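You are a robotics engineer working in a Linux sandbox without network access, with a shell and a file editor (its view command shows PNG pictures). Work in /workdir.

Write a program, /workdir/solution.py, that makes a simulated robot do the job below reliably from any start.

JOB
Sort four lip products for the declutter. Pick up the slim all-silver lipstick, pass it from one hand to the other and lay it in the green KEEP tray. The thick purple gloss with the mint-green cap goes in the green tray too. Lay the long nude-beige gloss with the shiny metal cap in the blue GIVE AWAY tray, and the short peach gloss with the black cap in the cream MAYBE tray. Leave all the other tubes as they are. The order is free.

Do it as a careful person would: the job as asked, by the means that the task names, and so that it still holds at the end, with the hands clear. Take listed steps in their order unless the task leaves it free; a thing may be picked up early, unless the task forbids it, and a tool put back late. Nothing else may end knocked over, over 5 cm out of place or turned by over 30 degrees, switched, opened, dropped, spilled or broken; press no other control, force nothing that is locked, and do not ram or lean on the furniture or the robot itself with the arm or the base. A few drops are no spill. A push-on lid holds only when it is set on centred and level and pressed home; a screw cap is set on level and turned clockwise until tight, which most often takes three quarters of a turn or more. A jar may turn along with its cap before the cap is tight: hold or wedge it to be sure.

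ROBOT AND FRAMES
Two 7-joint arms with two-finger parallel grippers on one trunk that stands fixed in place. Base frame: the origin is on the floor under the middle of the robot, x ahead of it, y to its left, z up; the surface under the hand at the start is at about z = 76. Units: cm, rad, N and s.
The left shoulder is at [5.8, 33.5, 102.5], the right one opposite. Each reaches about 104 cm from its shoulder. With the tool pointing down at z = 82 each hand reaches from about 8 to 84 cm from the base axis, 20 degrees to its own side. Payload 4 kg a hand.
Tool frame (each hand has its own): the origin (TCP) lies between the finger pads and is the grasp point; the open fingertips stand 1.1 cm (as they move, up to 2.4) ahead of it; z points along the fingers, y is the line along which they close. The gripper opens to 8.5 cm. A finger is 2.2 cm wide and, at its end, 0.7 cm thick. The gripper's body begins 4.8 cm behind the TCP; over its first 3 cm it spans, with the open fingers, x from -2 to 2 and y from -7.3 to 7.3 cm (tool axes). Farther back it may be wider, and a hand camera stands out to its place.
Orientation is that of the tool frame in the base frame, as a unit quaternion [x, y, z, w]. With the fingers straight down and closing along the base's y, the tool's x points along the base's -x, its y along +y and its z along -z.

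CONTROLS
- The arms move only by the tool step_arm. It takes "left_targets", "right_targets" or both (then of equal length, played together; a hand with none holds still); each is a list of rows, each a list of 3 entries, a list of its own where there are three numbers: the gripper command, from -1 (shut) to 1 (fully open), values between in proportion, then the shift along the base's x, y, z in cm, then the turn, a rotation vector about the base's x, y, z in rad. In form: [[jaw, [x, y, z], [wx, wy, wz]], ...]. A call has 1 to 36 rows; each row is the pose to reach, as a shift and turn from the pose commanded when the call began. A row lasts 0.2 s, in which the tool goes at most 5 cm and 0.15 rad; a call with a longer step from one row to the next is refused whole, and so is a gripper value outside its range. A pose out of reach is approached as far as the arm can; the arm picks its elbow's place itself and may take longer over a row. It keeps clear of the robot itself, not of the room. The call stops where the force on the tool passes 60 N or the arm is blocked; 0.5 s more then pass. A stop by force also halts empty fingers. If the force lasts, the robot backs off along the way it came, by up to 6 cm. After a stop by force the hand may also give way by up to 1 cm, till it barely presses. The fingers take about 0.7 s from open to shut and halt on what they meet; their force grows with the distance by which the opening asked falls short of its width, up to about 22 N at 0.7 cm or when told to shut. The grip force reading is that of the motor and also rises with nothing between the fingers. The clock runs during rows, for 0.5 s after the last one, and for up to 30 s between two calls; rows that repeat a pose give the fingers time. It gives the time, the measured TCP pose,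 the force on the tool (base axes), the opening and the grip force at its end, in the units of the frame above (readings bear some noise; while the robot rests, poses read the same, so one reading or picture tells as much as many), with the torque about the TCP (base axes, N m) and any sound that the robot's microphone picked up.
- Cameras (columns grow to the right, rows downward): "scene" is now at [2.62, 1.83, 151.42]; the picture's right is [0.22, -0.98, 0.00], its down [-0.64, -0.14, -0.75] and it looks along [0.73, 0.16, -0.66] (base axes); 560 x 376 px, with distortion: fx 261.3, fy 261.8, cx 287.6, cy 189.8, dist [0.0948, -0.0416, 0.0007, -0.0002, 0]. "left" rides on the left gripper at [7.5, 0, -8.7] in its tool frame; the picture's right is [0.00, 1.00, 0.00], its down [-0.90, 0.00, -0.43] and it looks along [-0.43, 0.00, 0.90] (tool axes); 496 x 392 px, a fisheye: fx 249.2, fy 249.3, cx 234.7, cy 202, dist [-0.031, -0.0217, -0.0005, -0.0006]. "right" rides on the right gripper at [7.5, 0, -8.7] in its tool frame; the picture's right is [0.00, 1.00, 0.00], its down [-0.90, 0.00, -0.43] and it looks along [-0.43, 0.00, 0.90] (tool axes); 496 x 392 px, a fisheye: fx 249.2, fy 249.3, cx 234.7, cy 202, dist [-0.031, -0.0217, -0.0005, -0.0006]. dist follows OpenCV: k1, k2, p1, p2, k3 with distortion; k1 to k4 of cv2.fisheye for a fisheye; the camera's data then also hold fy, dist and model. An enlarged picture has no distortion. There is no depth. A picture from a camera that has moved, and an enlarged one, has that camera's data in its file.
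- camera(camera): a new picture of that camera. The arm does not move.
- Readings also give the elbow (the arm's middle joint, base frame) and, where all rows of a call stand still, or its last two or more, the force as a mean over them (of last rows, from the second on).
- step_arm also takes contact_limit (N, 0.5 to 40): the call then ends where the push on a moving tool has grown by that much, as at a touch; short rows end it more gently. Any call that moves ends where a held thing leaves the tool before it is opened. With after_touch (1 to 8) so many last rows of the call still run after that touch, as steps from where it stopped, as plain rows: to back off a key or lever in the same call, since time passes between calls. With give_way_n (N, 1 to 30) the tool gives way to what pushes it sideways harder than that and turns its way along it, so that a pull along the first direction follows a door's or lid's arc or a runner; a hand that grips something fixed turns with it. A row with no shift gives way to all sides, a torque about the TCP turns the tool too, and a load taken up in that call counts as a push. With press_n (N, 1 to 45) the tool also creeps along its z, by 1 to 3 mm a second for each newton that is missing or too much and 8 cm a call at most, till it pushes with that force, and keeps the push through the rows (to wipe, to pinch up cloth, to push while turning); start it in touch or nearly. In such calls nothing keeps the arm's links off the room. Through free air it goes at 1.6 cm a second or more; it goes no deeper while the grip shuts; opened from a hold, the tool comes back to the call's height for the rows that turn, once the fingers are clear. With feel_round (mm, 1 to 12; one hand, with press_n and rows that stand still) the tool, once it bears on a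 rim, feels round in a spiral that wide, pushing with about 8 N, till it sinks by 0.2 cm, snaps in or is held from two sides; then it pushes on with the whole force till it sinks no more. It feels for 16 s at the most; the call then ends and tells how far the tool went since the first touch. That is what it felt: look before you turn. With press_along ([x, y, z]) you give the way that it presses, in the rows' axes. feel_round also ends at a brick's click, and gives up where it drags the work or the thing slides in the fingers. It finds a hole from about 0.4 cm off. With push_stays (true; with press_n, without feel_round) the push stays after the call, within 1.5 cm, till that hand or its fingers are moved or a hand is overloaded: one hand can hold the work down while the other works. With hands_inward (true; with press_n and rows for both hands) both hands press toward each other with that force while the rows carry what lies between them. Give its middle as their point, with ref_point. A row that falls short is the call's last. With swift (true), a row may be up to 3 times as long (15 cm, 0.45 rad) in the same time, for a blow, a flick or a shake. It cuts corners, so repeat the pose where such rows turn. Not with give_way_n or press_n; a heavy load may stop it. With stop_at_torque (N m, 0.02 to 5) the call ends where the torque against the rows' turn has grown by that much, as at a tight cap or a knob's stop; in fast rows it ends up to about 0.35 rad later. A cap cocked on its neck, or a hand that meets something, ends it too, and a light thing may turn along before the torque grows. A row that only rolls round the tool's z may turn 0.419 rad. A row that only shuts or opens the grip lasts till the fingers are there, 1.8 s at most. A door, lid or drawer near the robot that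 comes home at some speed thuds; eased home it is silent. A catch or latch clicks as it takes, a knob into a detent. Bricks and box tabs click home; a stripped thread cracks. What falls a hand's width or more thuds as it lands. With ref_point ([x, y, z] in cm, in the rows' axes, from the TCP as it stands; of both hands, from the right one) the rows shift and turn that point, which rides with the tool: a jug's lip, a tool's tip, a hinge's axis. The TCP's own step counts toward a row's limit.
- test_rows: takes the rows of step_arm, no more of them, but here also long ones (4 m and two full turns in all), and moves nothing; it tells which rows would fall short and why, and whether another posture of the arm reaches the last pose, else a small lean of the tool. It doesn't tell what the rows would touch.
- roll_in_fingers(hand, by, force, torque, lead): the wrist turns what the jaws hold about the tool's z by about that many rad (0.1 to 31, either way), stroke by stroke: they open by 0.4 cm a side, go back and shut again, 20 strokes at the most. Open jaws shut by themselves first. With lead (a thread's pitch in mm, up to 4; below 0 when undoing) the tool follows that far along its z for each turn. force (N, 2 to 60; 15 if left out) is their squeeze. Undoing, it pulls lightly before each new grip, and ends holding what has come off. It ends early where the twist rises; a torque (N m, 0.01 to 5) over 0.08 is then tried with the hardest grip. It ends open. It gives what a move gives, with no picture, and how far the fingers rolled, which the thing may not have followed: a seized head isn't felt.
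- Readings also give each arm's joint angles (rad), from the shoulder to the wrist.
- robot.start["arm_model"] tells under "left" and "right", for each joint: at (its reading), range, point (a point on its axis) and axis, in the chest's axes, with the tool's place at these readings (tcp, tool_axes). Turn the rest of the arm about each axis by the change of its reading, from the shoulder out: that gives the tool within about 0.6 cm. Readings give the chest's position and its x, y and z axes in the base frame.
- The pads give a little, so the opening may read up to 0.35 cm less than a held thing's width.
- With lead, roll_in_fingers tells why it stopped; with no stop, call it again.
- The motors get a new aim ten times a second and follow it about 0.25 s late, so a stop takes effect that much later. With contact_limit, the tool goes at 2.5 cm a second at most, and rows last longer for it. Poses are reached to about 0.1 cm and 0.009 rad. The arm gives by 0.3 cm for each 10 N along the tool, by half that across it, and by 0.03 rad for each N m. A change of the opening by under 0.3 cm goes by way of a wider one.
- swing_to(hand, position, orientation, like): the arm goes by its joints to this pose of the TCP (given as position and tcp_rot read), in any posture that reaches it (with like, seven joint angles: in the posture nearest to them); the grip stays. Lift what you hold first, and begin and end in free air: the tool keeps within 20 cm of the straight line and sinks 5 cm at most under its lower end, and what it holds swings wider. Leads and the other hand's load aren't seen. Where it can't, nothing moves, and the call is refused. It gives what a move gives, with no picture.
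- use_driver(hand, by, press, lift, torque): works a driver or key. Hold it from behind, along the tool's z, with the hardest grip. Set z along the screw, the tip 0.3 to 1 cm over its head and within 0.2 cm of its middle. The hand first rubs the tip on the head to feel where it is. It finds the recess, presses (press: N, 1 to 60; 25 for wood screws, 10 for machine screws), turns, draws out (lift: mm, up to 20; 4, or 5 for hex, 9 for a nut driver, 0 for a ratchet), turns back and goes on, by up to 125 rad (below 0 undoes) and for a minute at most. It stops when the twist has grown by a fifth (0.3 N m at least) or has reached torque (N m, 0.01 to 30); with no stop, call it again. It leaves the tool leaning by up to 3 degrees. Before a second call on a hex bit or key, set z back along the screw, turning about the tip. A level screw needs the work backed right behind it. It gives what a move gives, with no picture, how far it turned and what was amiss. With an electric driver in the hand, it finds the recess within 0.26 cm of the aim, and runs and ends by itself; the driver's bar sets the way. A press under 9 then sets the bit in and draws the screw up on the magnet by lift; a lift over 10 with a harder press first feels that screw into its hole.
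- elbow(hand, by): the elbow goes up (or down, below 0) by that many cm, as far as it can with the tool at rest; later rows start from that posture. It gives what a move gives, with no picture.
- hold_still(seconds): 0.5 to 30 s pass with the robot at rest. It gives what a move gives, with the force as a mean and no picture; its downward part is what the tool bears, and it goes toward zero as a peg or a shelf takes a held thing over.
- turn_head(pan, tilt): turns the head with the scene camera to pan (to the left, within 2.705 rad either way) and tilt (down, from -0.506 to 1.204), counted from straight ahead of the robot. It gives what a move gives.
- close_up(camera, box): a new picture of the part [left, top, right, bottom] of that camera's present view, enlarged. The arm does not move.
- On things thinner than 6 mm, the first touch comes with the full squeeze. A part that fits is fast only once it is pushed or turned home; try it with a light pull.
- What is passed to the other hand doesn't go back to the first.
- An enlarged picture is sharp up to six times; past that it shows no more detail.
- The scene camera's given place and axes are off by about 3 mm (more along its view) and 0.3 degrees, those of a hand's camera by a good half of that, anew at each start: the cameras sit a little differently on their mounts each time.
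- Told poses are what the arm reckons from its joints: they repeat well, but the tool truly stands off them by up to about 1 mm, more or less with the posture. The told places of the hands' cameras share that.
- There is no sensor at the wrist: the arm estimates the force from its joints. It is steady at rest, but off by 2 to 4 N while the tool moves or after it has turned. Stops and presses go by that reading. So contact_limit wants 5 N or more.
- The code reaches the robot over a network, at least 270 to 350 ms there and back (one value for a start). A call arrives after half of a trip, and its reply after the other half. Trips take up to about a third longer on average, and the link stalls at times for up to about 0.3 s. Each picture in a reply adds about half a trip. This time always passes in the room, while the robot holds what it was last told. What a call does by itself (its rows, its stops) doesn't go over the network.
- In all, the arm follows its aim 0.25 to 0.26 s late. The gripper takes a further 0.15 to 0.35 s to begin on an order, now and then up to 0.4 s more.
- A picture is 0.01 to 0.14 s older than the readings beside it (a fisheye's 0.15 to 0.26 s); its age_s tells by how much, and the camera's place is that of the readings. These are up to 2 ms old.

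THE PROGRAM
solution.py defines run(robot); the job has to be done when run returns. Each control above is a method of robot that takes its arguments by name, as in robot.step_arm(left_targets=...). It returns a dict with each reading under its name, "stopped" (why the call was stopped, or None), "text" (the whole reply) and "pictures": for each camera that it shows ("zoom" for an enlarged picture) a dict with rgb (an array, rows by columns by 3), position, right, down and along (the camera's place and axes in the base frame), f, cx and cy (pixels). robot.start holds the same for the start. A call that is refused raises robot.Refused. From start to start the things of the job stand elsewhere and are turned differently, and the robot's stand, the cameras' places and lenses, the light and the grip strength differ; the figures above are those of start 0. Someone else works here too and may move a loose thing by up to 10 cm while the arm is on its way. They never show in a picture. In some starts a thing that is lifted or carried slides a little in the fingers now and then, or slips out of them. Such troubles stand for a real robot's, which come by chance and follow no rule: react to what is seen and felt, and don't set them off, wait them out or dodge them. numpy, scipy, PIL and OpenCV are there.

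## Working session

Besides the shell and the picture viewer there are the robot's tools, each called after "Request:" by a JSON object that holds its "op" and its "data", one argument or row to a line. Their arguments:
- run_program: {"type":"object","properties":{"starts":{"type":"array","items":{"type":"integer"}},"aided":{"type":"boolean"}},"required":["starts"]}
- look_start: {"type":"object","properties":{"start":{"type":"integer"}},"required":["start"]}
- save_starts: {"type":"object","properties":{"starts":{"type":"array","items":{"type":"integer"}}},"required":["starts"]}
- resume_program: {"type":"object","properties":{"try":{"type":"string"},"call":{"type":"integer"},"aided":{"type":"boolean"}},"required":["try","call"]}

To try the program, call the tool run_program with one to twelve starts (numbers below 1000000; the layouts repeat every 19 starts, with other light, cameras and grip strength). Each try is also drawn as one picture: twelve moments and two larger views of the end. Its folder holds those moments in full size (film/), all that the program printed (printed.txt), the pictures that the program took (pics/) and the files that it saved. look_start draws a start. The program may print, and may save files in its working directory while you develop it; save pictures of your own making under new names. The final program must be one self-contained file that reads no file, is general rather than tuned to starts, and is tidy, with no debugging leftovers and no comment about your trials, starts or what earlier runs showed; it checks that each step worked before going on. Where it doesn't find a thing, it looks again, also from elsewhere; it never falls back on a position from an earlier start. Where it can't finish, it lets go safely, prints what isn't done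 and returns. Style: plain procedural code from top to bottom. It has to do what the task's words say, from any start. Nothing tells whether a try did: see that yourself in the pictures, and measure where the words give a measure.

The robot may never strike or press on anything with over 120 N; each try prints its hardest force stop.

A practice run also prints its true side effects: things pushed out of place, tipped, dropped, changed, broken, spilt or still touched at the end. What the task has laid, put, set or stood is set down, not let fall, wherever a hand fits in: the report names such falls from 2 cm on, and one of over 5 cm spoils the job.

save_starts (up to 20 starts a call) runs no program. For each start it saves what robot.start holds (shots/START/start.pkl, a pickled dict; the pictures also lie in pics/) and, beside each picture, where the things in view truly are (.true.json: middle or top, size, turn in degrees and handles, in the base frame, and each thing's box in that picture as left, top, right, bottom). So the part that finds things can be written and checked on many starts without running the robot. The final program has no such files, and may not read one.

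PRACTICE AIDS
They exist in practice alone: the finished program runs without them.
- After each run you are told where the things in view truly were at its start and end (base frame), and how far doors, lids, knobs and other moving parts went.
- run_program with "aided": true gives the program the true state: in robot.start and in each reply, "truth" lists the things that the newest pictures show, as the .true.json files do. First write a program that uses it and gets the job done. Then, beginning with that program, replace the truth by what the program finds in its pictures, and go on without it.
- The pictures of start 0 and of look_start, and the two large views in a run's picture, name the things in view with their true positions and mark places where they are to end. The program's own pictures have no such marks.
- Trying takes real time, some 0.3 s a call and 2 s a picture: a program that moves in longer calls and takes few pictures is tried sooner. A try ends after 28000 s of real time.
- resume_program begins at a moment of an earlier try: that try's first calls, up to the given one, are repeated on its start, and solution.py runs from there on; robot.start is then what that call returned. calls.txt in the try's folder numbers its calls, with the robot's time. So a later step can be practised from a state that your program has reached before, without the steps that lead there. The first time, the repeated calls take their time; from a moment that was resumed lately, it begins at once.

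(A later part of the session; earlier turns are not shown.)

Request:
{"op": "run_program", "data": {
  "starts": [380000,380001,380002,380003,380004,380005,380006,380007,380008,380009]
}}

```text
start 380000: the program ran to its end; ended at 288 s after 119 calls; force stops 0; side effects: none; picture: runs/030_start380000/film.png
truly, at the start (base frame, cm): slim cherry lipstick middle [62.0, 0.4, 76.6], turned -22.0 degrees; keep tray top [77.0, 17.4, 76.4], turned 83.0 degrees; orchid shimmer lip gloss middle [67.5, -12.1, 77.1], turned -14.0 degrees; nude lip gloss middle [52.9, -11.5, 76.7], turned -174.0 degrees; give away tray top [81.1, -20.9, 76.4], turned -115.0 degrees; peach mini lip gloss middle [59.0, 21.3, 76.7], turned -39.0 degrees; maybe tray top [82.2, -2.0, 76.4], turned 7.0 degrees; peach mini lip gloss wand middle [60.0, 22.5, 76.7], turned -39.0 degrees; pink mini lip gloss wand middle [60.9, 21.3, 76.6], turned -39.0 degrees; pink mini lip gloss middle [60.1, 20.3, 76.6], turned -39.0 degrees; dusty rose lip gloss middle [61.9, 20.3, 76.7], turned -40.0 degrees; dusty rose lip gloss wand middle [63.0, 21.6, 76.7], turned -40.0 degrees; plum lip gloss wand middle [63.8, 20.1, 76.7], turned -40.0 degrees; plum lip gloss middle [62.7, 18.9, 76.7], turned -40.0 degrees; slim lilac lip gloss middle [64.1, 18.6, 76.5], turned -41.0 degrees; slim lilac lip gloss wand middle [64.7, 19.2, 76.5], turned -41.0 degrees
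truly, at the end (base frame, cm): slim cherry lipstick middle [75.6, 19.5, 77.0], turned -60.0 degrees; keep tray top [77.0, 17.4, 76.4], turned 83.0 degrees; orchid shimmer lip gloss middle [75.7, 14.7, 77.5], turned -78.0 degrees; nude lip gloss middle [82.4, -19.7, 77.1], turned 138.0 degrees; give away tray top [81.1, -20.9, 76.4], turned -115.0 degrees; peach mini lip gloss middle [79.2, -3.9, 77.1], turned -42.0 degrees; maybe tray top [82.2, -2.0, 76.4], turned 7.0 degrees; glass of water middle [50.0, -50.0, 80.6], turned -90.0 degrees; makeup brush middle [56.0, -39.0, 77.6], turned -10.0 degrees; swatch tile middle [58.0, 50.5, 76.3], turned -87.0 degrees; digital scale tare button middle [57.0, -66.4, 77.9], slid to -0.0 (shut 0.0, open 0.2); pink mini lip gloss wand middle [60.9, 21.3, 76.6], turned -39.0 degrees; pink mini lip gloss middle [60.1, 20.3, 76.6], turned -39.0 degrees; dusty rose lip gloss wand middle [63.0, 21.6, 76.7], turned -40.0 degrees; dusty rose lip gloss middle [61.9, 20.3, 76.7], turned -40.0 degrees; digital scale middle [66.0, -61.5, 76.9], turned -94.0 degrees
truly, parts that move: digital scale tare button slides from 0 (shut) to 2 (open) mm: -0 at the start, -0 to -0 on the way, -0 at the end; spray button slides from 0 (shut) to 6 (open) mm: -0 at the start, -0 to -0 on the way, -0 at the end; pocket mirror lid turns from 0 (shut) to 125 (open) degrees: -0 at the start, -0 to -0 on the way, -0 at the end

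start 380001: the program ran to its end; ended at 285 s after 114 calls; force stops 0; side effects: none; picture: runs/030_start380001/film.png
truly, at the start (base frame, cm): slim cherry lipstick middle [62.0, 0.4, 76.6], turned -22.0 degrees; keep tray top [84.7, 28.7, 76.4], turned 19.0 degrees; orchid shimmer lip gloss middle [67.5, -12.1, 77.1], turned -14.0 degrees; nude lip gloss middle [52.9, -11.5, 76.7], turned -174.0 degrees; give away tray top [83.9, -18.3, 76.4], turned 8.0 degrees; peach mini lip gloss middle [59.0, 21.3, 76.7], turned -39.0 degrees; maybe tray top [83.5, 7.9, 76.4], turned -16.0 degrees; nude lip gloss wand middle [53.1, -13.4, 76.7], turned -174.0 degrees; clear lip gloss wand middle [60.3, -12.1, 76.7], turned 176.0 degrees; coral lip gloss middle [61.7, -13.2, 76.7], turned -4.0 degrees; clear lip gloss middle [60.4, -10.2, 76.7], turned 176.0 degrees; coral lip gloss wand middle [61.9, -11.4, 76.7], turned -4.0 degrees; orchid shimmer lip gloss wand middle [67.9, -10.7, 77.1], turned -14.0 degrees; peach mini lip gloss wand middle [60.0, 22.5, 76.7], turned -39.0 degrees; pink mini lip gloss middle [60.1, 20.3, 76.6], turned -39.0 degrees; pink mini lip gloss wand middle [60.9, 21.3, 76.6], turned -39.0 degrees
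truly, at the end (base frame, cm): slim cherry lipstick middle [80.4, 28.2, 77.0], turned 72.0 degrees; keep tray top [84.7, 28.7, 76.4], turned 19.0 degrees; orchid shimmer lip gloss middle [88.4, 28.9, 77.5], turned 59.0 degrees; nude lip gloss middle [85.7, -17.7, 77.1], turned 102.0 degrees; give away tray top [83.9, -18.3, 76.4], turned 8.0 degrees; peach mini lip gloss middle [80.6, 6.7, 77.1], turned -54.0 degrees; maybe tray top [83.5, 7.9, 76.4], turned -16.0 degrees; glass of water middle [50.0, -50.0, 80.6], turned -90.0 degrees; makeup brush middle [56.0, -39.0, 77.6], turned -10.0 degrees; swatch tile middle [58.0, 50.5, 76.3], turned -87.0 degrees; digital scale tare button middle [57.0, -66.4, 77.9], slid to -0.0 (shut 0.0, open 0.2); pink mini lip gloss wand middle [60.9, 21.3, 76.6], turned -39.0 degrees; pink mini lip gloss middle [60.1, 20.3, 76.6], turned -39.0 degrees; dusty rose lip gloss wand middle [63.0, 21.6, 76.7], turned -40.0 degrees; dusty rose lip gloss middle [61.9, 20.3, 76.7], turned -40.0 degrees; digital scale middle [66.0, -61.5, 76.9], turned -94.0 degrees
truly, parts that move: digital scale tare button slides from 0 (shut) to 2 (open) mm: -0 at the start, -0 to -0 on the way, -0 at the end; pocket mirror lid turns from 0 (shut) to 125 (open) degrees: -0 at the start, -0 to -0 on the way, -0 at the end; spray button slides from 0 (shut) to 6 (open) mm: -0 at the start, -0 to -0 on the way, -0 at the end; lip palette lid turns from 0 (shut) to 125 (open) degrees: -0 at the start, -0 to -0 on the way, -0 at the end

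start 380002: the program ran to its end; ended at 282 s after 110 calls; force stops 0; side effects: none; picture: runs/030_start380002/film.png
truly, at the start (base frame, cm): slim cherry lipstick middle [62.0, -9.6, 76.6], turned -22.0 degrees; keep tray top [76.9, 22.4, 76.4], turned 176.0 degrees; orchid shimmer lip gloss middle [67.5, -22.1, 77.1], turned -14.0 degrees; nude lip gloss middle [52.9, -21.5, 76.7], turned -174.0 degrees; give away tray top [84.0, -31.0, 76.4], turned 20.0 degrees; peach mini lip gloss middle [59.0, 11.3, 76.7], turned -39.0 degrees; maybe tray top [77.0, -4.8, 76.4], turned 83.0 degrees; pink mini lip gloss middle [60.1, 10.3, 76.6], turned -39.0 degrees; peach mini lip gloss wand middle [60.0, 12.5, 76.7], turned -39.0 degrees; pink mini lip gloss wand middle [60.9, 11.3, 76.6], turned -39.0 degrees; dusty rose lip gloss middle [61.9, 10.3, 76.7], turned -40.0 degrees; plum lip gloss middle [62.7, 8.9, 76.7], turned -40.0 degrees; dusty rose lip gloss wand middle [63.0, 11.6, 76.7], turned -40.0 degrees; pearl lip oil middle [63.6, 5.8, 76.9], turned -40.0 degrees; slim lilac lip gloss middle [64.1, 8.6, 76.5], turned -41.0 degrees; plum lip gloss wand middle [63.8, 10.1, 76.7], turned -40.0 degrees
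truly, at the end (base frame, cm): slim cherry lipstick middle [78.1, 20.4, 77.0], turned 132.0 degrees; keep tray top [76.9, 22.4, 76.4], turned 176.0 degrees; orchid shimmer lip gloss middle [73.5, 21.7, 77.5], turned -36.0 degrees; nude lip gloss middle [85.0, -31.7, 77.1], turned 84.0 degrees; give away tray top [84.0, -31.0, 76.4], turned 20.0 degrees; peach mini lip gloss middle [76.6, -5.4, 77.1], turned -18.0 degrees; maybe tray top [77.0, -4.8, 76.4], turned 83.0 degrees; swatch tile middle [58.0, 40.5, 76.3], turned -87.0 degrees; glass of water middle [50.0, -60.0, 80.6], turned -90.0 degrees; makeup brush middle [56.0, -49.0, 77.6], turned -10.0 degrees; clear lip gloss wand middle [60.3, -22.1, 76.7], turned 176.0 degrees; coral lip gloss middle [61.7, -23.2, 76.7], turned -4.0 degrees; cotton pad middle [60.3, 63.6, 76.3], its own corners [[57.1, 69.0, 76.3], [55.4, 60.8, 76.3], [63.5, 58.2, 76.3], [65.2, 66.6, 76.3]], 100% lying open; clear lip gloss middle [60.4, -20.2, 76.7], turned 176.0 degrees; dispenser dish middle [71.5, 61.5, 85.1], slid to -0.0 (shut 0.0, open 0.8); coral lip gloss wand middle [61.9, -21.4, 76.7], turned -4.0 degrees
truly, parts that move: dispenser dish slides from 0 (shut) to 8 (open) mm: -0 at the start, -0 to -0 on the way, -0 at the end; spray button slides from 0 (shut) to 6 (open) mm: -0 at the start, -0 to -0 on the way, -0 at the end; pocket mirror lid turns from 0 (shut) to 125 (open) degrees: -0 at the start, -0 to -0 on the way, -0 at the end; lip palette lid turns from 0 (shut) to 125 (open) degrees: -0 at the start, -0 to -0 on the way, -0 at the end

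start 380003: the program ran to its end; ended at 285 s after 112 calls; force stops 0; side effects: none; picture: runs/030_start380003/film.png
truly, at the start (base frame, cm): slim cherry lipstick middle [62.0, -9.6, 76.6], turned -22.0 degrees; keep tray top [79.5, 25.4, 76.4], turned 174.0 degrees; orchid shimmer lip gloss middle [67.5, -22.1, 77.1], turned -14.0 degrees; nude lip gloss middle [52.9, -21.5, 76.7], turned -174.0 degrees; give away tray top [84.9, -32.1, 76.4], turned -157.0 degrees; peach mini lip gloss middle [59.0, 11.3, 76.7], turned -39.0 degrees; maybe tray top [83.4, -1.6, 76.4], turned 3.0 degrees; nude lip gloss wand middle [53.1, -23.4, 76.7], turned -174.0 degrees; clear lip gloss wand middle [60.3, -22.1, 76.7], turned 176.0 degrees; clear lip gloss middle [60.4, -20.2, 76.7], turned 176.0 degrees; coral lip gloss middle [61.7, -23.2, 76.7], turned -4.0 degrees; coral lip gloss wand middle [61.9, -21.4, 76.7], turned -4.0 degrees; pink mini lip gloss middle [60.1, 10.3, 76.6], turned -39.0 degrees; peach mini lip gloss wand middle [60.0, 12.5, 76.7], turned -39.0 degrees; pink mini lip gloss wand middle [60.9, 11.3, 76.6], turned -39.0 degrees; dusty rose lip gloss middle [61.9, 10.3, 76.7], turned -40.0 degrees
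truly, at the end (base frame, cm): slim cherry lipstick middle [84.3, 26.8, 77.0], turned -48.0 degrees; keep tray top [79.5, 25.4, 76.4], turned 174.0 degrees; orchid shimmer lip gloss middle [75.6, 24.9, 77.5], turned -48.0 degrees; nude lip gloss middle [86.5, -32.0, 77.1], turned 96.0 degrees; give away tray top [84.9, -32.1, 76.4], turned -157.0 degrees; peach mini lip gloss middle [80.8, -3.2, 77.1], turned -48.0 degrees; maybe tray top [83.4, -1.6, 76.4], turned 3.0 degrees; swatch tile middle [58.0, 40.5, 76.3], turned -87.0 degrees; glass of water middle [50.0, -60.0, 80.6], turned -90.0 degrees; makeup brush middle [56.0, -49.0, 77.6], turned -10.0 degrees; clear lip gloss wand middle [60.3, -22.1, 76.7], turned 176.0 degrees; coral lip gloss middle [61.7, -23.2, 76.7], turned -4.0 degrees; cotton pad middle [60.3, 63.6, 76.3], its own corners [[57.1, 69.0, 76.3], [55.4, 60.8, 76.3], [63.5, 58.2, 76.3], [65.2, 66.6, 76.3]], 100% lying open; clear lip gloss middle [60.4, -20.2, 76.7], turned 176.0 degrees; dispenser dish middle [71.5, 61.5, 85.1], slid to -0.0 (shut 0.0, open 0.8); coral lip gloss wand middle [61.9, -21.4, 76.7], turned -4.0 degrees
truly, parts that move: dispenser dish slides from 0 (shut) to 8 (open) mm: -0 at the start, -0 to -0 on the way, -0 at the end; spray button slides from 0 (shut) to 6 (open) mm: -0 at the start, -0 to -0 on the way, -0 at the end; pocket mirror lid turns from 0 (shut) to 125 (open) degrees: -0 at the start, -0 to -0 on the way, -0 at the end; lip palette lid turns from 0 (shut) to 125 (open) degrees: -0 at the start, -0 to -0 on the way, -0 at the end

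start 380004: the program ran to its end; ended at 285 s after 111 calls; force stops 0; side effects: none; picture: runs/030_start380004/film.png
truly, at the start (base frame, cm): slim cherry lipstick middle [62.0, 0.4, 76.6], turned -22.0 degrees; keep tray top [78.8, 31.1, 76.4], turned -124.0 degrees; orchid shimmer lip gloss middle [67.5, -12.1, 77.1], turned -14.0 degrees; nude lip gloss middle [52.9, -11.5, 76.7], turned -174.0 degrees; give away tray top [84.5, -24.1, 76.4], turned -1.0 degrees; peach mini lip gloss middle [59.0, 21.3, 76.7], turned -39.0 degrees; maybe tray top [81.2, -6.5, 76.4], turned -42.0 degrees; nude lip gloss wand middle [53.1, -13.4, 76.7], turned -174.0 degrees; clear lip gloss wand middle [60.3, -12.1, 76.7], turned 176.0 degrees; coral lip gloss middle [61.7, -13.2, 76.7], turned -4.0 degrees; clear lip gloss middle [60.4, -10.2, 76.7], turned 176.0 degrees; pink mini lip gloss middle [60.1, 20.3, 76.6], turned -39.0 degrees; peach mini lip gloss wand middle [60.0, 22.5, 76.7], turned -39.0 degrees; coral lip gloss wand middle [61.9, -11.4, 76.7], turned -4.0 degrees; pink mini lip gloss wand middle [60.9, 21.3, 76.6], turned -39.0 degrees; dusty rose lip gloss middle [61.9, 20.3, 76.7], turned -40.0 degrees
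truly, at the end (base frame, cm): slim cherry lipstick middle [79.7, 35.8, 77.0], turned 18.0 degrees; keep tray top [78.8, 31.1, 76.4], turned -124.0 degrees; orchid shimmer lip gloss middle [78.3, 28.6, 77.5], turned 48.0 degrees; nude lip gloss middle [86.1, -24.0, 77.1], turned 90.0 degrees; give away tray top [84.5, -24.1, 76.4], turned -1.0 degrees; peach mini lip gloss middle [80.2, -5.9, 77.1], turned 0.0 degrees; maybe tray top [81.2, -6.5, 76.4], turned -42.0 degrees; glass of water middle [50.0, -50.0, 80.6], turned -90.0 degrees; makeup brush middle [56.0, -39.0, 77.6], turned -10.0 degrees; swatch tile middle [58.0, 50.5, 76.3], turned -87.0 degrees; digital scale tare button middle [57.0, -66.4, 77.9], slid to -0.0 (shut 0.0, open 0.2); pink mini lip gloss wand middle [60.9, 21.3, 76.6], turned -39.0 degrees; pink mini lip gloss middle [60.1, 20.3, 76.6], turned -39.0 degrees; dusty rose lip gloss wand middle [63.0, 21.6, 76.7], turned -40.0 degrees; dusty rose lip gloss middle [61.9, 20.3, 76.7], turned -40.0 degrees; digital scale middle [66.0, -61.5, 76.9], turned -94.0 degrees
truly, parts that move: digital scale tare button slides from 0 (shut) to 2 (open) mm: -0 at the start, -0 to -0 on the way, -0 at the end; spray button slides from 0 (shut) to 6 (open) mm: -0 at the start, -0 to -0 on the way, -0 at the end; pocket mirror lid turns from 0 (shut) to 125 (open) degrees: -0 at the start, -0 to -0 on the way, -0 at the end; lip palette lid turns from 0 (shut) to 125 (open) degrees: -0 at the start, -0 to -0 on the way, -0 at the end

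start 380005: the program ran to its end; ended at 308 s after 124 calls; force stops 0; side effects: none; picture: runs/030_start380005/film.png
truly, at the start (base frame, cm): slim cherry lipstick middle [62.0, -4.6, 76.6], turned -22.0 degrees; keep tray top [76.1, 20.7, 76.4], turned -92.0 degrees; orchid shimmer lip gloss middle [67.5, -17.1, 77.1], turned -14.0 degrees; nude lip gloss middle [52.9, -16.5, 76.7], turned -174.0 degrees; give away tray top [85.2, -19.5, 76.4], turned 92.0 degrees; peach mini lip gloss middle [59.0, 16.3, 76.7], turned -39.0 degrees; maybe tray top [86.2, 0.0, 76.4], turned -91.0 degrees; nude lip gloss wand middle [53.1, -18.4, 76.7], turned -174.0 degrees; peach mini lip gloss wand middle [60.0, 17.5, 76.7], turned -39.0 degrees; pink mini lip gloss middle [60.1, 15.3, 76.6], turned -39.0 degrees; clear lip gloss wand middle [60.3, -17.1, 76.7], turned 176.0 degrees; pink mini lip gloss wand middle [60.9, 16.3, 76.6], turned -39.0 degrees; dusty rose lip gloss middle [61.9, 15.3, 76.7], turned -40.0 degrees; coral lip gloss middle [61.7, -18.2, 76.7], turned -4.0 degrees; clear lip gloss middle [60.4, -15.2, 76.7], turned 176.0 degrees; dusty rose lip gloss wand middle [63.0, 16.6, 76.7], turned -40.0 degrees
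truly, at the end (base frame, cm): slim cherry lipstick middle [78.4, 26.0, 77.0], turned 126.0 degrees; keep tray top [76.1, 20.7, 76.4], turned -92.0 degrees; orchid shimmer lip gloss middle [74.9, 17.4, 77.5], turned -67.0 degrees; nude lip gloss middle [86.0, -18.8, 77.1], turned 138.0 degrees; give away tray top [85.2, -19.5, 76.4], turned 92.0 degrees; peach mini lip gloss middle [85.4, 0.6, 77.1], turned -12.0 degrees; maybe tray top [86.2, 0.0, 76.4], turned -91.0 degrees; glass of water middle [50.0, -55.0, 80.6], turned -90.0 degrees; makeup brush middle [56.0, -44.0, 77.6], turned -10.0 degrees; swatch tile middle [58.0, 45.5, 76.3], turned -87.0 degrees; clear lip gloss wand middle [60.3, -17.1, 76.7], turned 176.0 degrees; coral lip gloss middle [61.7, -18.2, 76.7], turned -4.0 degrees; pink mini lip gloss wand middle [60.9, 16.3, 76.6], turned -39.0 degrees; digital scale tare button middle [57.0, -71.4, 77.9], slid to -0.0 (shut 0.0, open 0.2); pink mini lip gloss middle [60.1, 15.3, 76.6], turned -39.0 degrees; cotton pad middle [60.3, 68.6, 76.3], its own corners [[57.1, 74.0, 76.3], [55.4, 65.8, 76.3], [63.5, 63.2, 76.3], [65.2, 71.6, 76.3]], 100% lying open
truly, parts that move: spray button slides from 0 (shut) to 6 (open) mm: -0 at the start, -0 to -0 on the way, -0 at the end; pocket mirror lid turns from 0 (shut) to 125 (open) degrees: -0 at the start, -0 to -0 on the way, -0 at the end; digital scale tare button slides from 0 (shut) to 2 (open) mm: -0 at the start, -0 to -0 on the way, -0 at the end

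start 380006: the program ran to its end; ended at 294 s after 112 calls; force stops 0; side effects: none; picture: runs/030_start380006/film.png
truly, at the start (base frame, cm): slim cherry lipstick middle [62.0, -4.6, 76.6], turned -22.0 degrees; keep tray top [85.0, 26.3, 76.4], turned -177.0 degrees; orchid shimmer lip gloss middle [67.5, -17.1, 77.1], turned -14.0 degrees; nude lip gloss middle [52.9, -16.5, 76.7], turned -174.0 degrees; give away tray top [76.1, -30.5, 76.4], turned 168.0 degrees; peach mini lip gloss middle [59.0, 16.3, 76.7], turned -39.0 degrees; maybe tray top [82.5, 1.3, 76.4], turned -163.0 degrees; pink mini lip gloss middle [60.1, 15.3, 76.6], turned -39.0 degrees; peach mini lip gloss wand middle [60.0, 17.5, 76.7], turned -39.0 degrees; pink mini lip gloss wand middle [60.9, 16.3, 76.6], turned -39.0 degrees; dusty rose lip gloss middle [61.9, 15.3, 76.7], turned -40.0 degrees; plum lip gloss middle [62.7, 13.9, 76.7], turned -40.0 degrees; dusty rose lip gloss wand middle [63.0, 16.6, 76.7], turned -40.0 degrees; pearl lip oil middle [63.6, 10.8, 76.9], turned -40.0 degrees; slim lilac lip gloss middle [64.1, 13.6, 76.5], turned -41.0 degrees; plum lip gloss wand middle [63.8, 15.1, 76.7], turned -40.0 degrees
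truly, at the end (base frame, cm): slim cherry lipstick middle [86.5, 27.8, 77.0], turned 41.0 degrees; keep tray top [85.0, 26.3, 76.4], turned -177.0 degrees; orchid shimmer lip gloss middle [84.3, 24.3, 77.5], turned 66.0 degrees; nude lip gloss middle [77.8, -30.6, 77.1], turned 90.0 degrees; give away tray top [76.1, -30.5, 76.4], turned 168.0 degrees; peach mini lip gloss middle [81.1, -1.0, 77.1], turned -36.0 degrees; maybe tray top [82.5, 1.3, 76.4], turned -163.0 degrees; glass of water middle [50.0, -55.0, 80.6], turned -90.0 degrees; makeup brush middle [56.0, -44.0, 77.6], turned -10.0 degrees; swatch tile middle [58.0, 45.5, 76.3], turned -87.0 degrees; clear lip gloss wand middle [60.3, -17.1, 76.7], turned 176.0 degrees; coral lip gloss middle [61.7, -18.2, 76.7], turned -4.0 degrees; pink mini lip gloss wand middle [60.9, 16.3, 76.6], turned -39.0 degrees; digital scale tare button middle [57.0, -71.4, 77.9], slid to -0.0 (shut 0.0, open 0.2); pink mini lip gloss middle [60.1, 15.3, 76.6], turned -39.0 degrees; cotton pad middle [60.3, 68.6, 76.3], its own corners [[57.1, 74.0, 76.3], [55.4, 65.8, 76.3], [63.5, 63.2, 76.3], [65.2, 71.6, 76.3]], 100% lying open
truly, parts that move: spray button slides from 0 (shut) to 6 (open) mm: -0 at the start, -0 to -0 on the way, -0 at the end; digital scale tare button slides from 0 (shut) to 2 (open) mm: -0 at the start, -0 to -0 on the way, -0 at the end; lip palette lid turns from 0 (shut) to 125 (open) degrees: -0 at the start, -0 to -0 on the way, -0 at the end

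start 380007: the program ran to its end; ended at 400 s after 162 calls; force stops 0; side effects: none; picture: runs/030_start380007/film.png
truly, at the start (base frame, cm): slim cherry lipstick middle [62.0, 0.4, 76.6], turned -22.0 degrees; keep tray top [82.4, 31.7, 76.4], turned -125.0 degrees; orchid shimmer lip gloss middle [67.5, -12.1, 77.1], turned -14.0 degrees; nude lip gloss middle [52.9, -11.5, 76.7], turned -174.0 degrees; give away tray top [78.9, -26.0, 76.4], turned -90.0 degrees; peach mini lip gloss middle [59.0, 21.3, 76.7], turned -39.0 degrees; maybe tray top [84.4, 6.4, 76.4], turned 16.0 degrees; pink mini lip gloss middle [60.1, 20.3, 76.6], turned -39.0 degrees; peach mini lip gloss wand middle [60.0, 22.5, 76.7], turned -39.0 degrees; dusty rose lip gloss middle [61.9, 20.3, 76.7], turned -40.0 degrees; pink mini lip gloss wand middle [60.9, 21.3, 76.6], turned -39.0 degrees; plum lip gloss middle [62.7, 18.9, 76.7], turned -40.0 degrees; pearl lip oil middle [63.6, 15.8, 76.9], turned -40.0 degrees; slim lilac lip gloss middle [64.1, 18.6, 76.5], turned -41.0 degrees; nude lip gloss wand middle [53.1, -13.4, 76.7], turned -174.0 degrees; dusty rose lip gloss wand middle [63.0, 21.6, 76.7], turned -40.0 degrees
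truly, at the end (base frame, cm): slim cherry lipstick middle [82.2, 34.5, 77.0], turned -91.0 degrees; keep tray top [82.4, 31.7, 76.4], turned -125.0 degrees; orchid shimmer lip gloss middle [81.6, 29.0, 77.5], turned 48.0 degrees; nude lip gloss middle [78.7, -24.3, 77.1], turned -180.0 degrees; give away tray top [78.9, -26.0, 76.4], turned -90.0 degrees; peach mini lip gloss middle [81.8, 4.2, 77.1], turned -42.0 degrees; maybe tray top [84.4, 6.4, 76.4], turned 16.0 degrees; glass of water middle [50.0, -50.0, 80.6], turned -90.0 degrees; makeup brush middle [56.0, -39.0, 77.6], turned -10.0 degrees; swatch tile middle [58.0, 50.5, 76.3], turned -87.0 degrees; digital scale tare button middle [57.0, -66.4, 77.9], slid to -0.0 (shut 0.0, open 0.2); pink mini lip gloss wand middle [60.9, 21.3, 76.6], turned -39.0 degrees; pink mini lip gloss middle [60.1, 20.3, 76.6], turned -39.0 degrees; dusty rose lip gloss wand middle [63.0, 21.6, 76.7], turned -40.0 degrees; dusty rose lip gloss middle [61.9, 20.3, 76.7], turned -40.0 degrees; digital scale middle [66.0, -61.5, 76.9], turned -94.0 degrees
truly, parts that move: digital scale tare button slides from 0 (shut) to 2 (open) mm: -0 at the start, -0 to -0 on the way, -0 at the end; spray button slides from 0 (shut) to 6 (open) mm: -0 at the start, -0 to -0 on the way, -0 at the end; pocket mirror lid turns from 0 (shut) to 125 (open) degrees: -0 at the start, -0 to -0 on the way, -0 at the end; lip palette lid turns from 0 (shut) to 125 (open) degrees: -0 at the start, -0 to -0 on the way, -0 at the end
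A step failed: the right hand has not got the silver lipstick.
A step failed: the left hand has not got the silver lipstick.
A step failed: the left hand has not got the silver lipstick.

start 380008: the program ran to its end; ended at 271 s after 110 calls; force stops 0; side effects: none; picture: runs/030_start380008/film.png
truly, at the start (base frame, cm): slim cherry lipstick middle [62.0, -4.6, 76.6], turned -22.0 degrees; keep tray top [80.1, 15.9, 76.4], turned 84.0 degrees; orchid shimmer lip gloss middle [67.5, -17.1, 77.1], turned -14.0 degrees; nude lip gloss middle [52.9, -16.5, 76.7], turned -174.0 degrees; give away tray top [81.7, -23.0, 76.4], turned -143.0 degrees; peach mini lip gloss middle [59.0, 16.3, 76.7], turned -39.0 degrees; maybe tray top [77.3, -1.8, 76.4], turned -171.0 degrees; pink mini lip gloss middle [60.1, 15.3, 76.6], turned -39.0 degrees; peach mini lip gloss wand middle [60.0, 17.5, 76.7], turned -39.0 degrees; dusty rose lip gloss middle [61.9, 15.3, 76.7], turned -40.0 degrees; pink mini lip gloss wand middle [60.9, 16.3, 76.6], turned -39.0 degrees; plum lip gloss middle [62.7, 13.9, 76.7], turned -40.0 degrees; pearl lip oil middle [63.6, 10.8, 76.9], turned -40.0 degrees; slim lilac lip gloss middle [64.1, 13.6, 76.5], turned -41.0 degrees; dusty rose lip gloss wand middle [63.0, 16.6, 76.7], turned -40.0 degrees; plum lip gloss wand middle [63.8, 15.1, 76.7], turned -40.0 degrees
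truly, at the end (base frame, cm): slim cherry lipstick middle [78.4, 17.4, 77.0], turned -54.0 degrees; keep tray top [80.1, 15.9, 76.4], turned 84.0 degrees; orchid shimmer lip gloss middle [78.8, 12.6, 77.5], turned -66.0 degrees; nude lip gloss middle [83.2, -22.4, 77.1], turned 114.0 degrees; give away tray top [81.7, -23.0, 76.4], turned -143.0 degrees; peach mini lip gloss middle [74.2, -3.7, 77.1], turned -36.0 degrees; maybe tray top [77.3, -1.8, 76.4], turned -171.0 degrees; glass of water middle [50.0, -55.0, 80.6], turned -90.0 degrees; makeup brush middle [56.0, -44.0, 77.6], turned -10.0 degrees; swatch tile middle [58.0, 45.5, 76.3], turned -87.0 degrees; clear lip gloss wand middle [60.3, -17.1, 76.7], turned 176.0 degrees; coral lip gloss middle [61.7, -18.2, 76.7], turned -4.0 degrees; pink mini lip gloss wand middle [60.9, 16.3, 76.6], turned -39.0 degrees; spray button middle [80.0, -44.0, 89.2], slid to -0.0 (shut 0.0, open 0.6); digital scale tare button middle [57.0, -71.4, 77.9], slid to -0.0 (shut 0.0, open 0.2); pink mini lip gloss middle [60.1, 15.3, 76.6], turned -39.0 degrees
truly, parts that move: spray button slides from 0 (shut) to 6 (open) mm: -0 at the start, -0 to -0 on the way, -0 at the end; pocket mirror lid turns from 0 (shut) to 125 (open) degrees: -0 at the start, -0 to -0 on the way, -0 at the end; digital scale tare button slides from 0 (shut) to 2 (open) mm: -0 at the start, -0 to -0 on the way, -0 at the end

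start 380009: the program ran to its end; ended at 303 s after 116 calls; force stops 0; side effects: none; picture: runs/030_start380009/film.png
truly, at the start (base frame, cm): slim cherry lipstick middle [62.0, -4.6, 76.6], turned -22.0 degrees; keep tray top [79.7, 27.0, 76.4], turned -11.0 degrees; orchid shimmer lip gloss middle [67.5, -17.1, 77.1], turned -14.0 degrees; nude lip gloss middle [52.9, -16.5, 76.7], turned -174.0 degrees; give away tray top [88.0, -23.1, 76.4], turned 72.0 degrees; peach mini lip gloss middle [59.0, 16.3, 76.7], turned -39.0 degrees; maybe tray top [82.5, 1.8, 76.4], turned -122.0 degrees; pink mini lip gloss middle [60.1, 15.3, 76.6], turned -39.0 degrees; peach mini lip gloss wand middle [60.0, 17.5, 76.7], turned -39.0 degrees; pink mini lip gloss wand middle [60.9, 16.3, 76.6], turned -39.0 degrees; dusty rose lip gloss middle [61.9, 15.3, 76.7], turned -40.0 degrees; plum lip gloss middle [62.7, 13.9, 76.7], turned -40.0 degrees; dusty rose lip gloss wand middle [63.0, 16.6, 76.7], turned -40.0 degrees; pearl lip oil middle [63.6, 10.8, 76.9], turned -40.0 degrees; slim lilac lip gloss middle [64.1, 13.6, 76.5], turned -41.0 degrees; plum lip gloss wand middle [63.8, 15.1, 76.7], turned -40.0 degrees
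truly, at the end (base frame, cm): slim cherry lipstick middle [80.4, 25.1, 77.0], turned 120.0 degrees; keep tray top [79.7, 27.0, 76.4], turned -11.0 degrees; orchid shimmer lip gloss middle [75.8, 26.3, 77.5], turned -42.0 degrees; nude lip gloss middle [88.8, -22.4, 77.1], turned 125.0 degrees; give away tray top [88.0, -23.1, 76.4], turned 72.0 degrees; peach mini lip gloss middle [82.1, 0.7, 77.1], turned -30.0 degrees; maybe tray top [82.5, 1.8, 76.4], turned -122.0 degrees; glass of water middle [50.0, -55.0, 80.6], turned -90.0 degrees; makeup brush middle [56.0, -44.0, 77.6], turned -10.0 degrees; swatch tile middle [58.0, 45.5, 76.3], turned -87.0 degrees; clear lip gloss wand middle [60.3, -17.1, 76.7], turned 176.0 degrees; coral lip gloss middle [61.7, -18.2, 76.7], turned -4.0 degrees; pink mini lip gloss wand middle [60.9, 16.3, 76.6], turned -39.0 degrees; spray button middle [80.0, -44.0, 89.2], slid to -0.0 (shut 0.0, open 0.6); digital scale tare button middle [57.0, -71.4, 77.9], slid to -0.0 (shut 0.0, open 0.2); pink mini lip gloss middle [60.1, 15.3, 76.6], turned -39.0 degrees
truly, parts that move: spray button slides from 0 (shut) to 6 (open) mm: -0 at the start, -0 to -0 on the way, -0 at the end; pocket mirror lid turns from 0 (shut) to 125 (open) degrees: -0 at the start, -0 to -0 on the way, -0 at the end; digital scale tare button slides from 0 (shut) to 2 (open) mm: -0 at the start, -0 to -0 on the way, -0 at the end; lip palette lid turns from 0 (shut) to 125 (open) degrees: -0 at the start, -0 to -0 on the way, -0 at the end
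```

```bash
cd /workdir/dev; python ends.py end 030; cat ends.py | head -40; cat ../runs/030_start380007/printed.txt; awk 'NR>=58' ../runs/030_start380007/calls.txt | awk '{printf "%s:%s ", $1, $4}'
```

```text
import sys,glob,json,numpy as np,cv2
exec(open('/workdir/src/p1.py').read())
def top(d,files,mid=(74,-3),half=(30,42),step=0.2,z=77):
    grid=plane_grid(np.array([*mid,z],float),half,step)
    out=np.zeros(grid.shape,np.uint8)
    for f in files:
        p=json.load(open(f[:-4]+'.json')); im=cv2.imread(f)
        c,r=project(p,grid)
        ok=(c>=0)&(r>=0)&(c<im.shape[1]-1)&(r<im.shape[0]-1)
        s=cv2.remap(im,c.astype('f4'),r.astype('f4'),cv2.INTER_LINEAR)
        out[ok]=s[ok]
    return np.ascontiguousarray(out[::-1,::-1])
def sheet(ims,n):
    while len(ims)%n: ims.append(np.zeros_like(ims[0]))
    cv2.imwrite('/workdir/v/a.png',np.vstack([np.hstack(ims[i:i+n]) for i in range(0,len(ims),n)]))
if __name__=='__main__':
    ims=[]
    if sys.argv[1]=='end':
        for d in sorted(glob.glob(f'/workdir/runs/{sys.argv[2]}_*')):
            z=sorted(glob.glob(d+'/pics/*zoom.png'))[-4:]
            im=top(d,z,step=0.18); cv2.putText(im,d.split('start')[1],(4,16),0,0.55,(0,255,255),1); ims.append(im)
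        sheet(ims,3)
    else:
        d=glob.glob(f'/workdir/runs/*start{sys.argv[2]}')[-1]
        z=sorted(glob.glob(d+'/pics/*zoom.png'))
        for i in range(0,len(z),4):
            im=top(d,z[i:i+4],mid=(70,-3),half=(34,42),step=0.18); cv2.putText(im,z[i].split('/')[-1],(4,16),0,0.55,(0,255,255),1); ims.append(im)
        sheet(ims[:int(sys.argv[3])] if len(sys.argv)>3 else ims,3)
A step failed: the right hand has not got the silver lipstick.
A step failed: the left hand has not got the silver lipstick.
A step failed: the left hand has not got the silver lipstick.
58:step_arm 59:camera 60:step_arm 61:step_arm 62:step_arm 63:step_arm 64:step_arm 65:step_arm 66:step_arm 67:swing_to 68:camera 69:close_up 70:close_up 71:close_up 72:close_up 73:step_arm 74:camera 75:step_arm 76:camera 77:step_arm 78:step_arm 79:step_arm 80:step_arm 81:step_arm 82:step_arm 83:step_arm 84:camera 85:step_arm 86:step_arm 87:step_arm 88:step_arm 89:step_arm 90:swing_to 91:step_arm 92:step_arm 93:step_arm 94:swing_to 95:camera 96:close_up 97:close_up 98:close_up 99:close_up 100:step_arm 101:camera 102:step_arm 103:camera 104:step_arm 105:step_arm 106:step_arm 107:step_arm 108:step_arm 109:step_arm 110:step_arm 111:swing_to 112:camera 113:close_up 114:close_up 115:close_up 116:close_up 117:step_arm 118:camera 119:step_arm 120:camera 121:step_arm 122:step_arm 123:step_arm 124:step_arm 125:step_arm 126:camera 127:step_arm 128:step_arm 129:step_arm 130:step_arm 131:step_arm 132:camera 133:step_arm 134:swing_to 135:camera 136:close_up 137:close_up 138:close_up 139:close_up 140:step_arm 141:camera 142:step_arm 143:camera 144:step_arm 145:step_arm 146:step_arm 147:step_arm 148:step_arm 149:camera 150:step_arm 151:step_arm 152:step_arm 153:step_arm 154:step_arm 155:camera 156:step_arm 157:swing_to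 158:camera 159:close_up 160:close_up 161:close_up 162:close_up 
```

View /workdir/v/a.png

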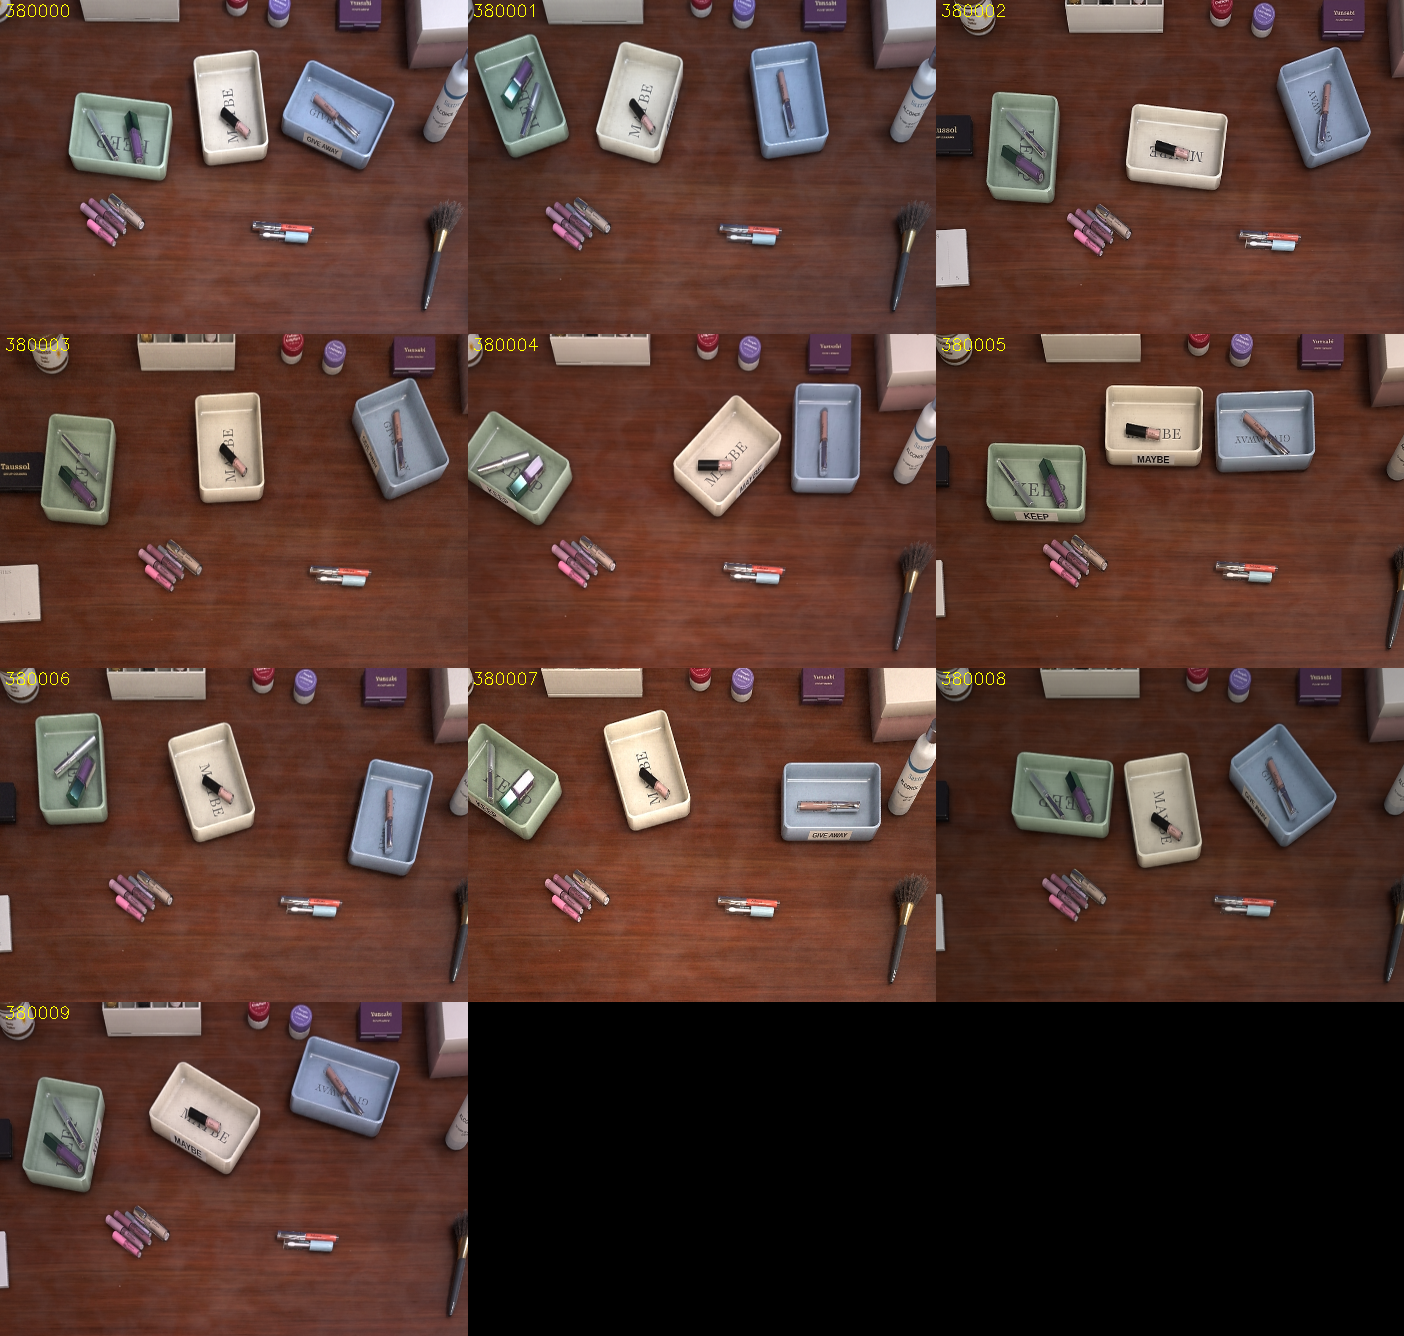

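```bash
cd /workdir/dev; python ends.py all 380007 9
```

```text
(no output)
```

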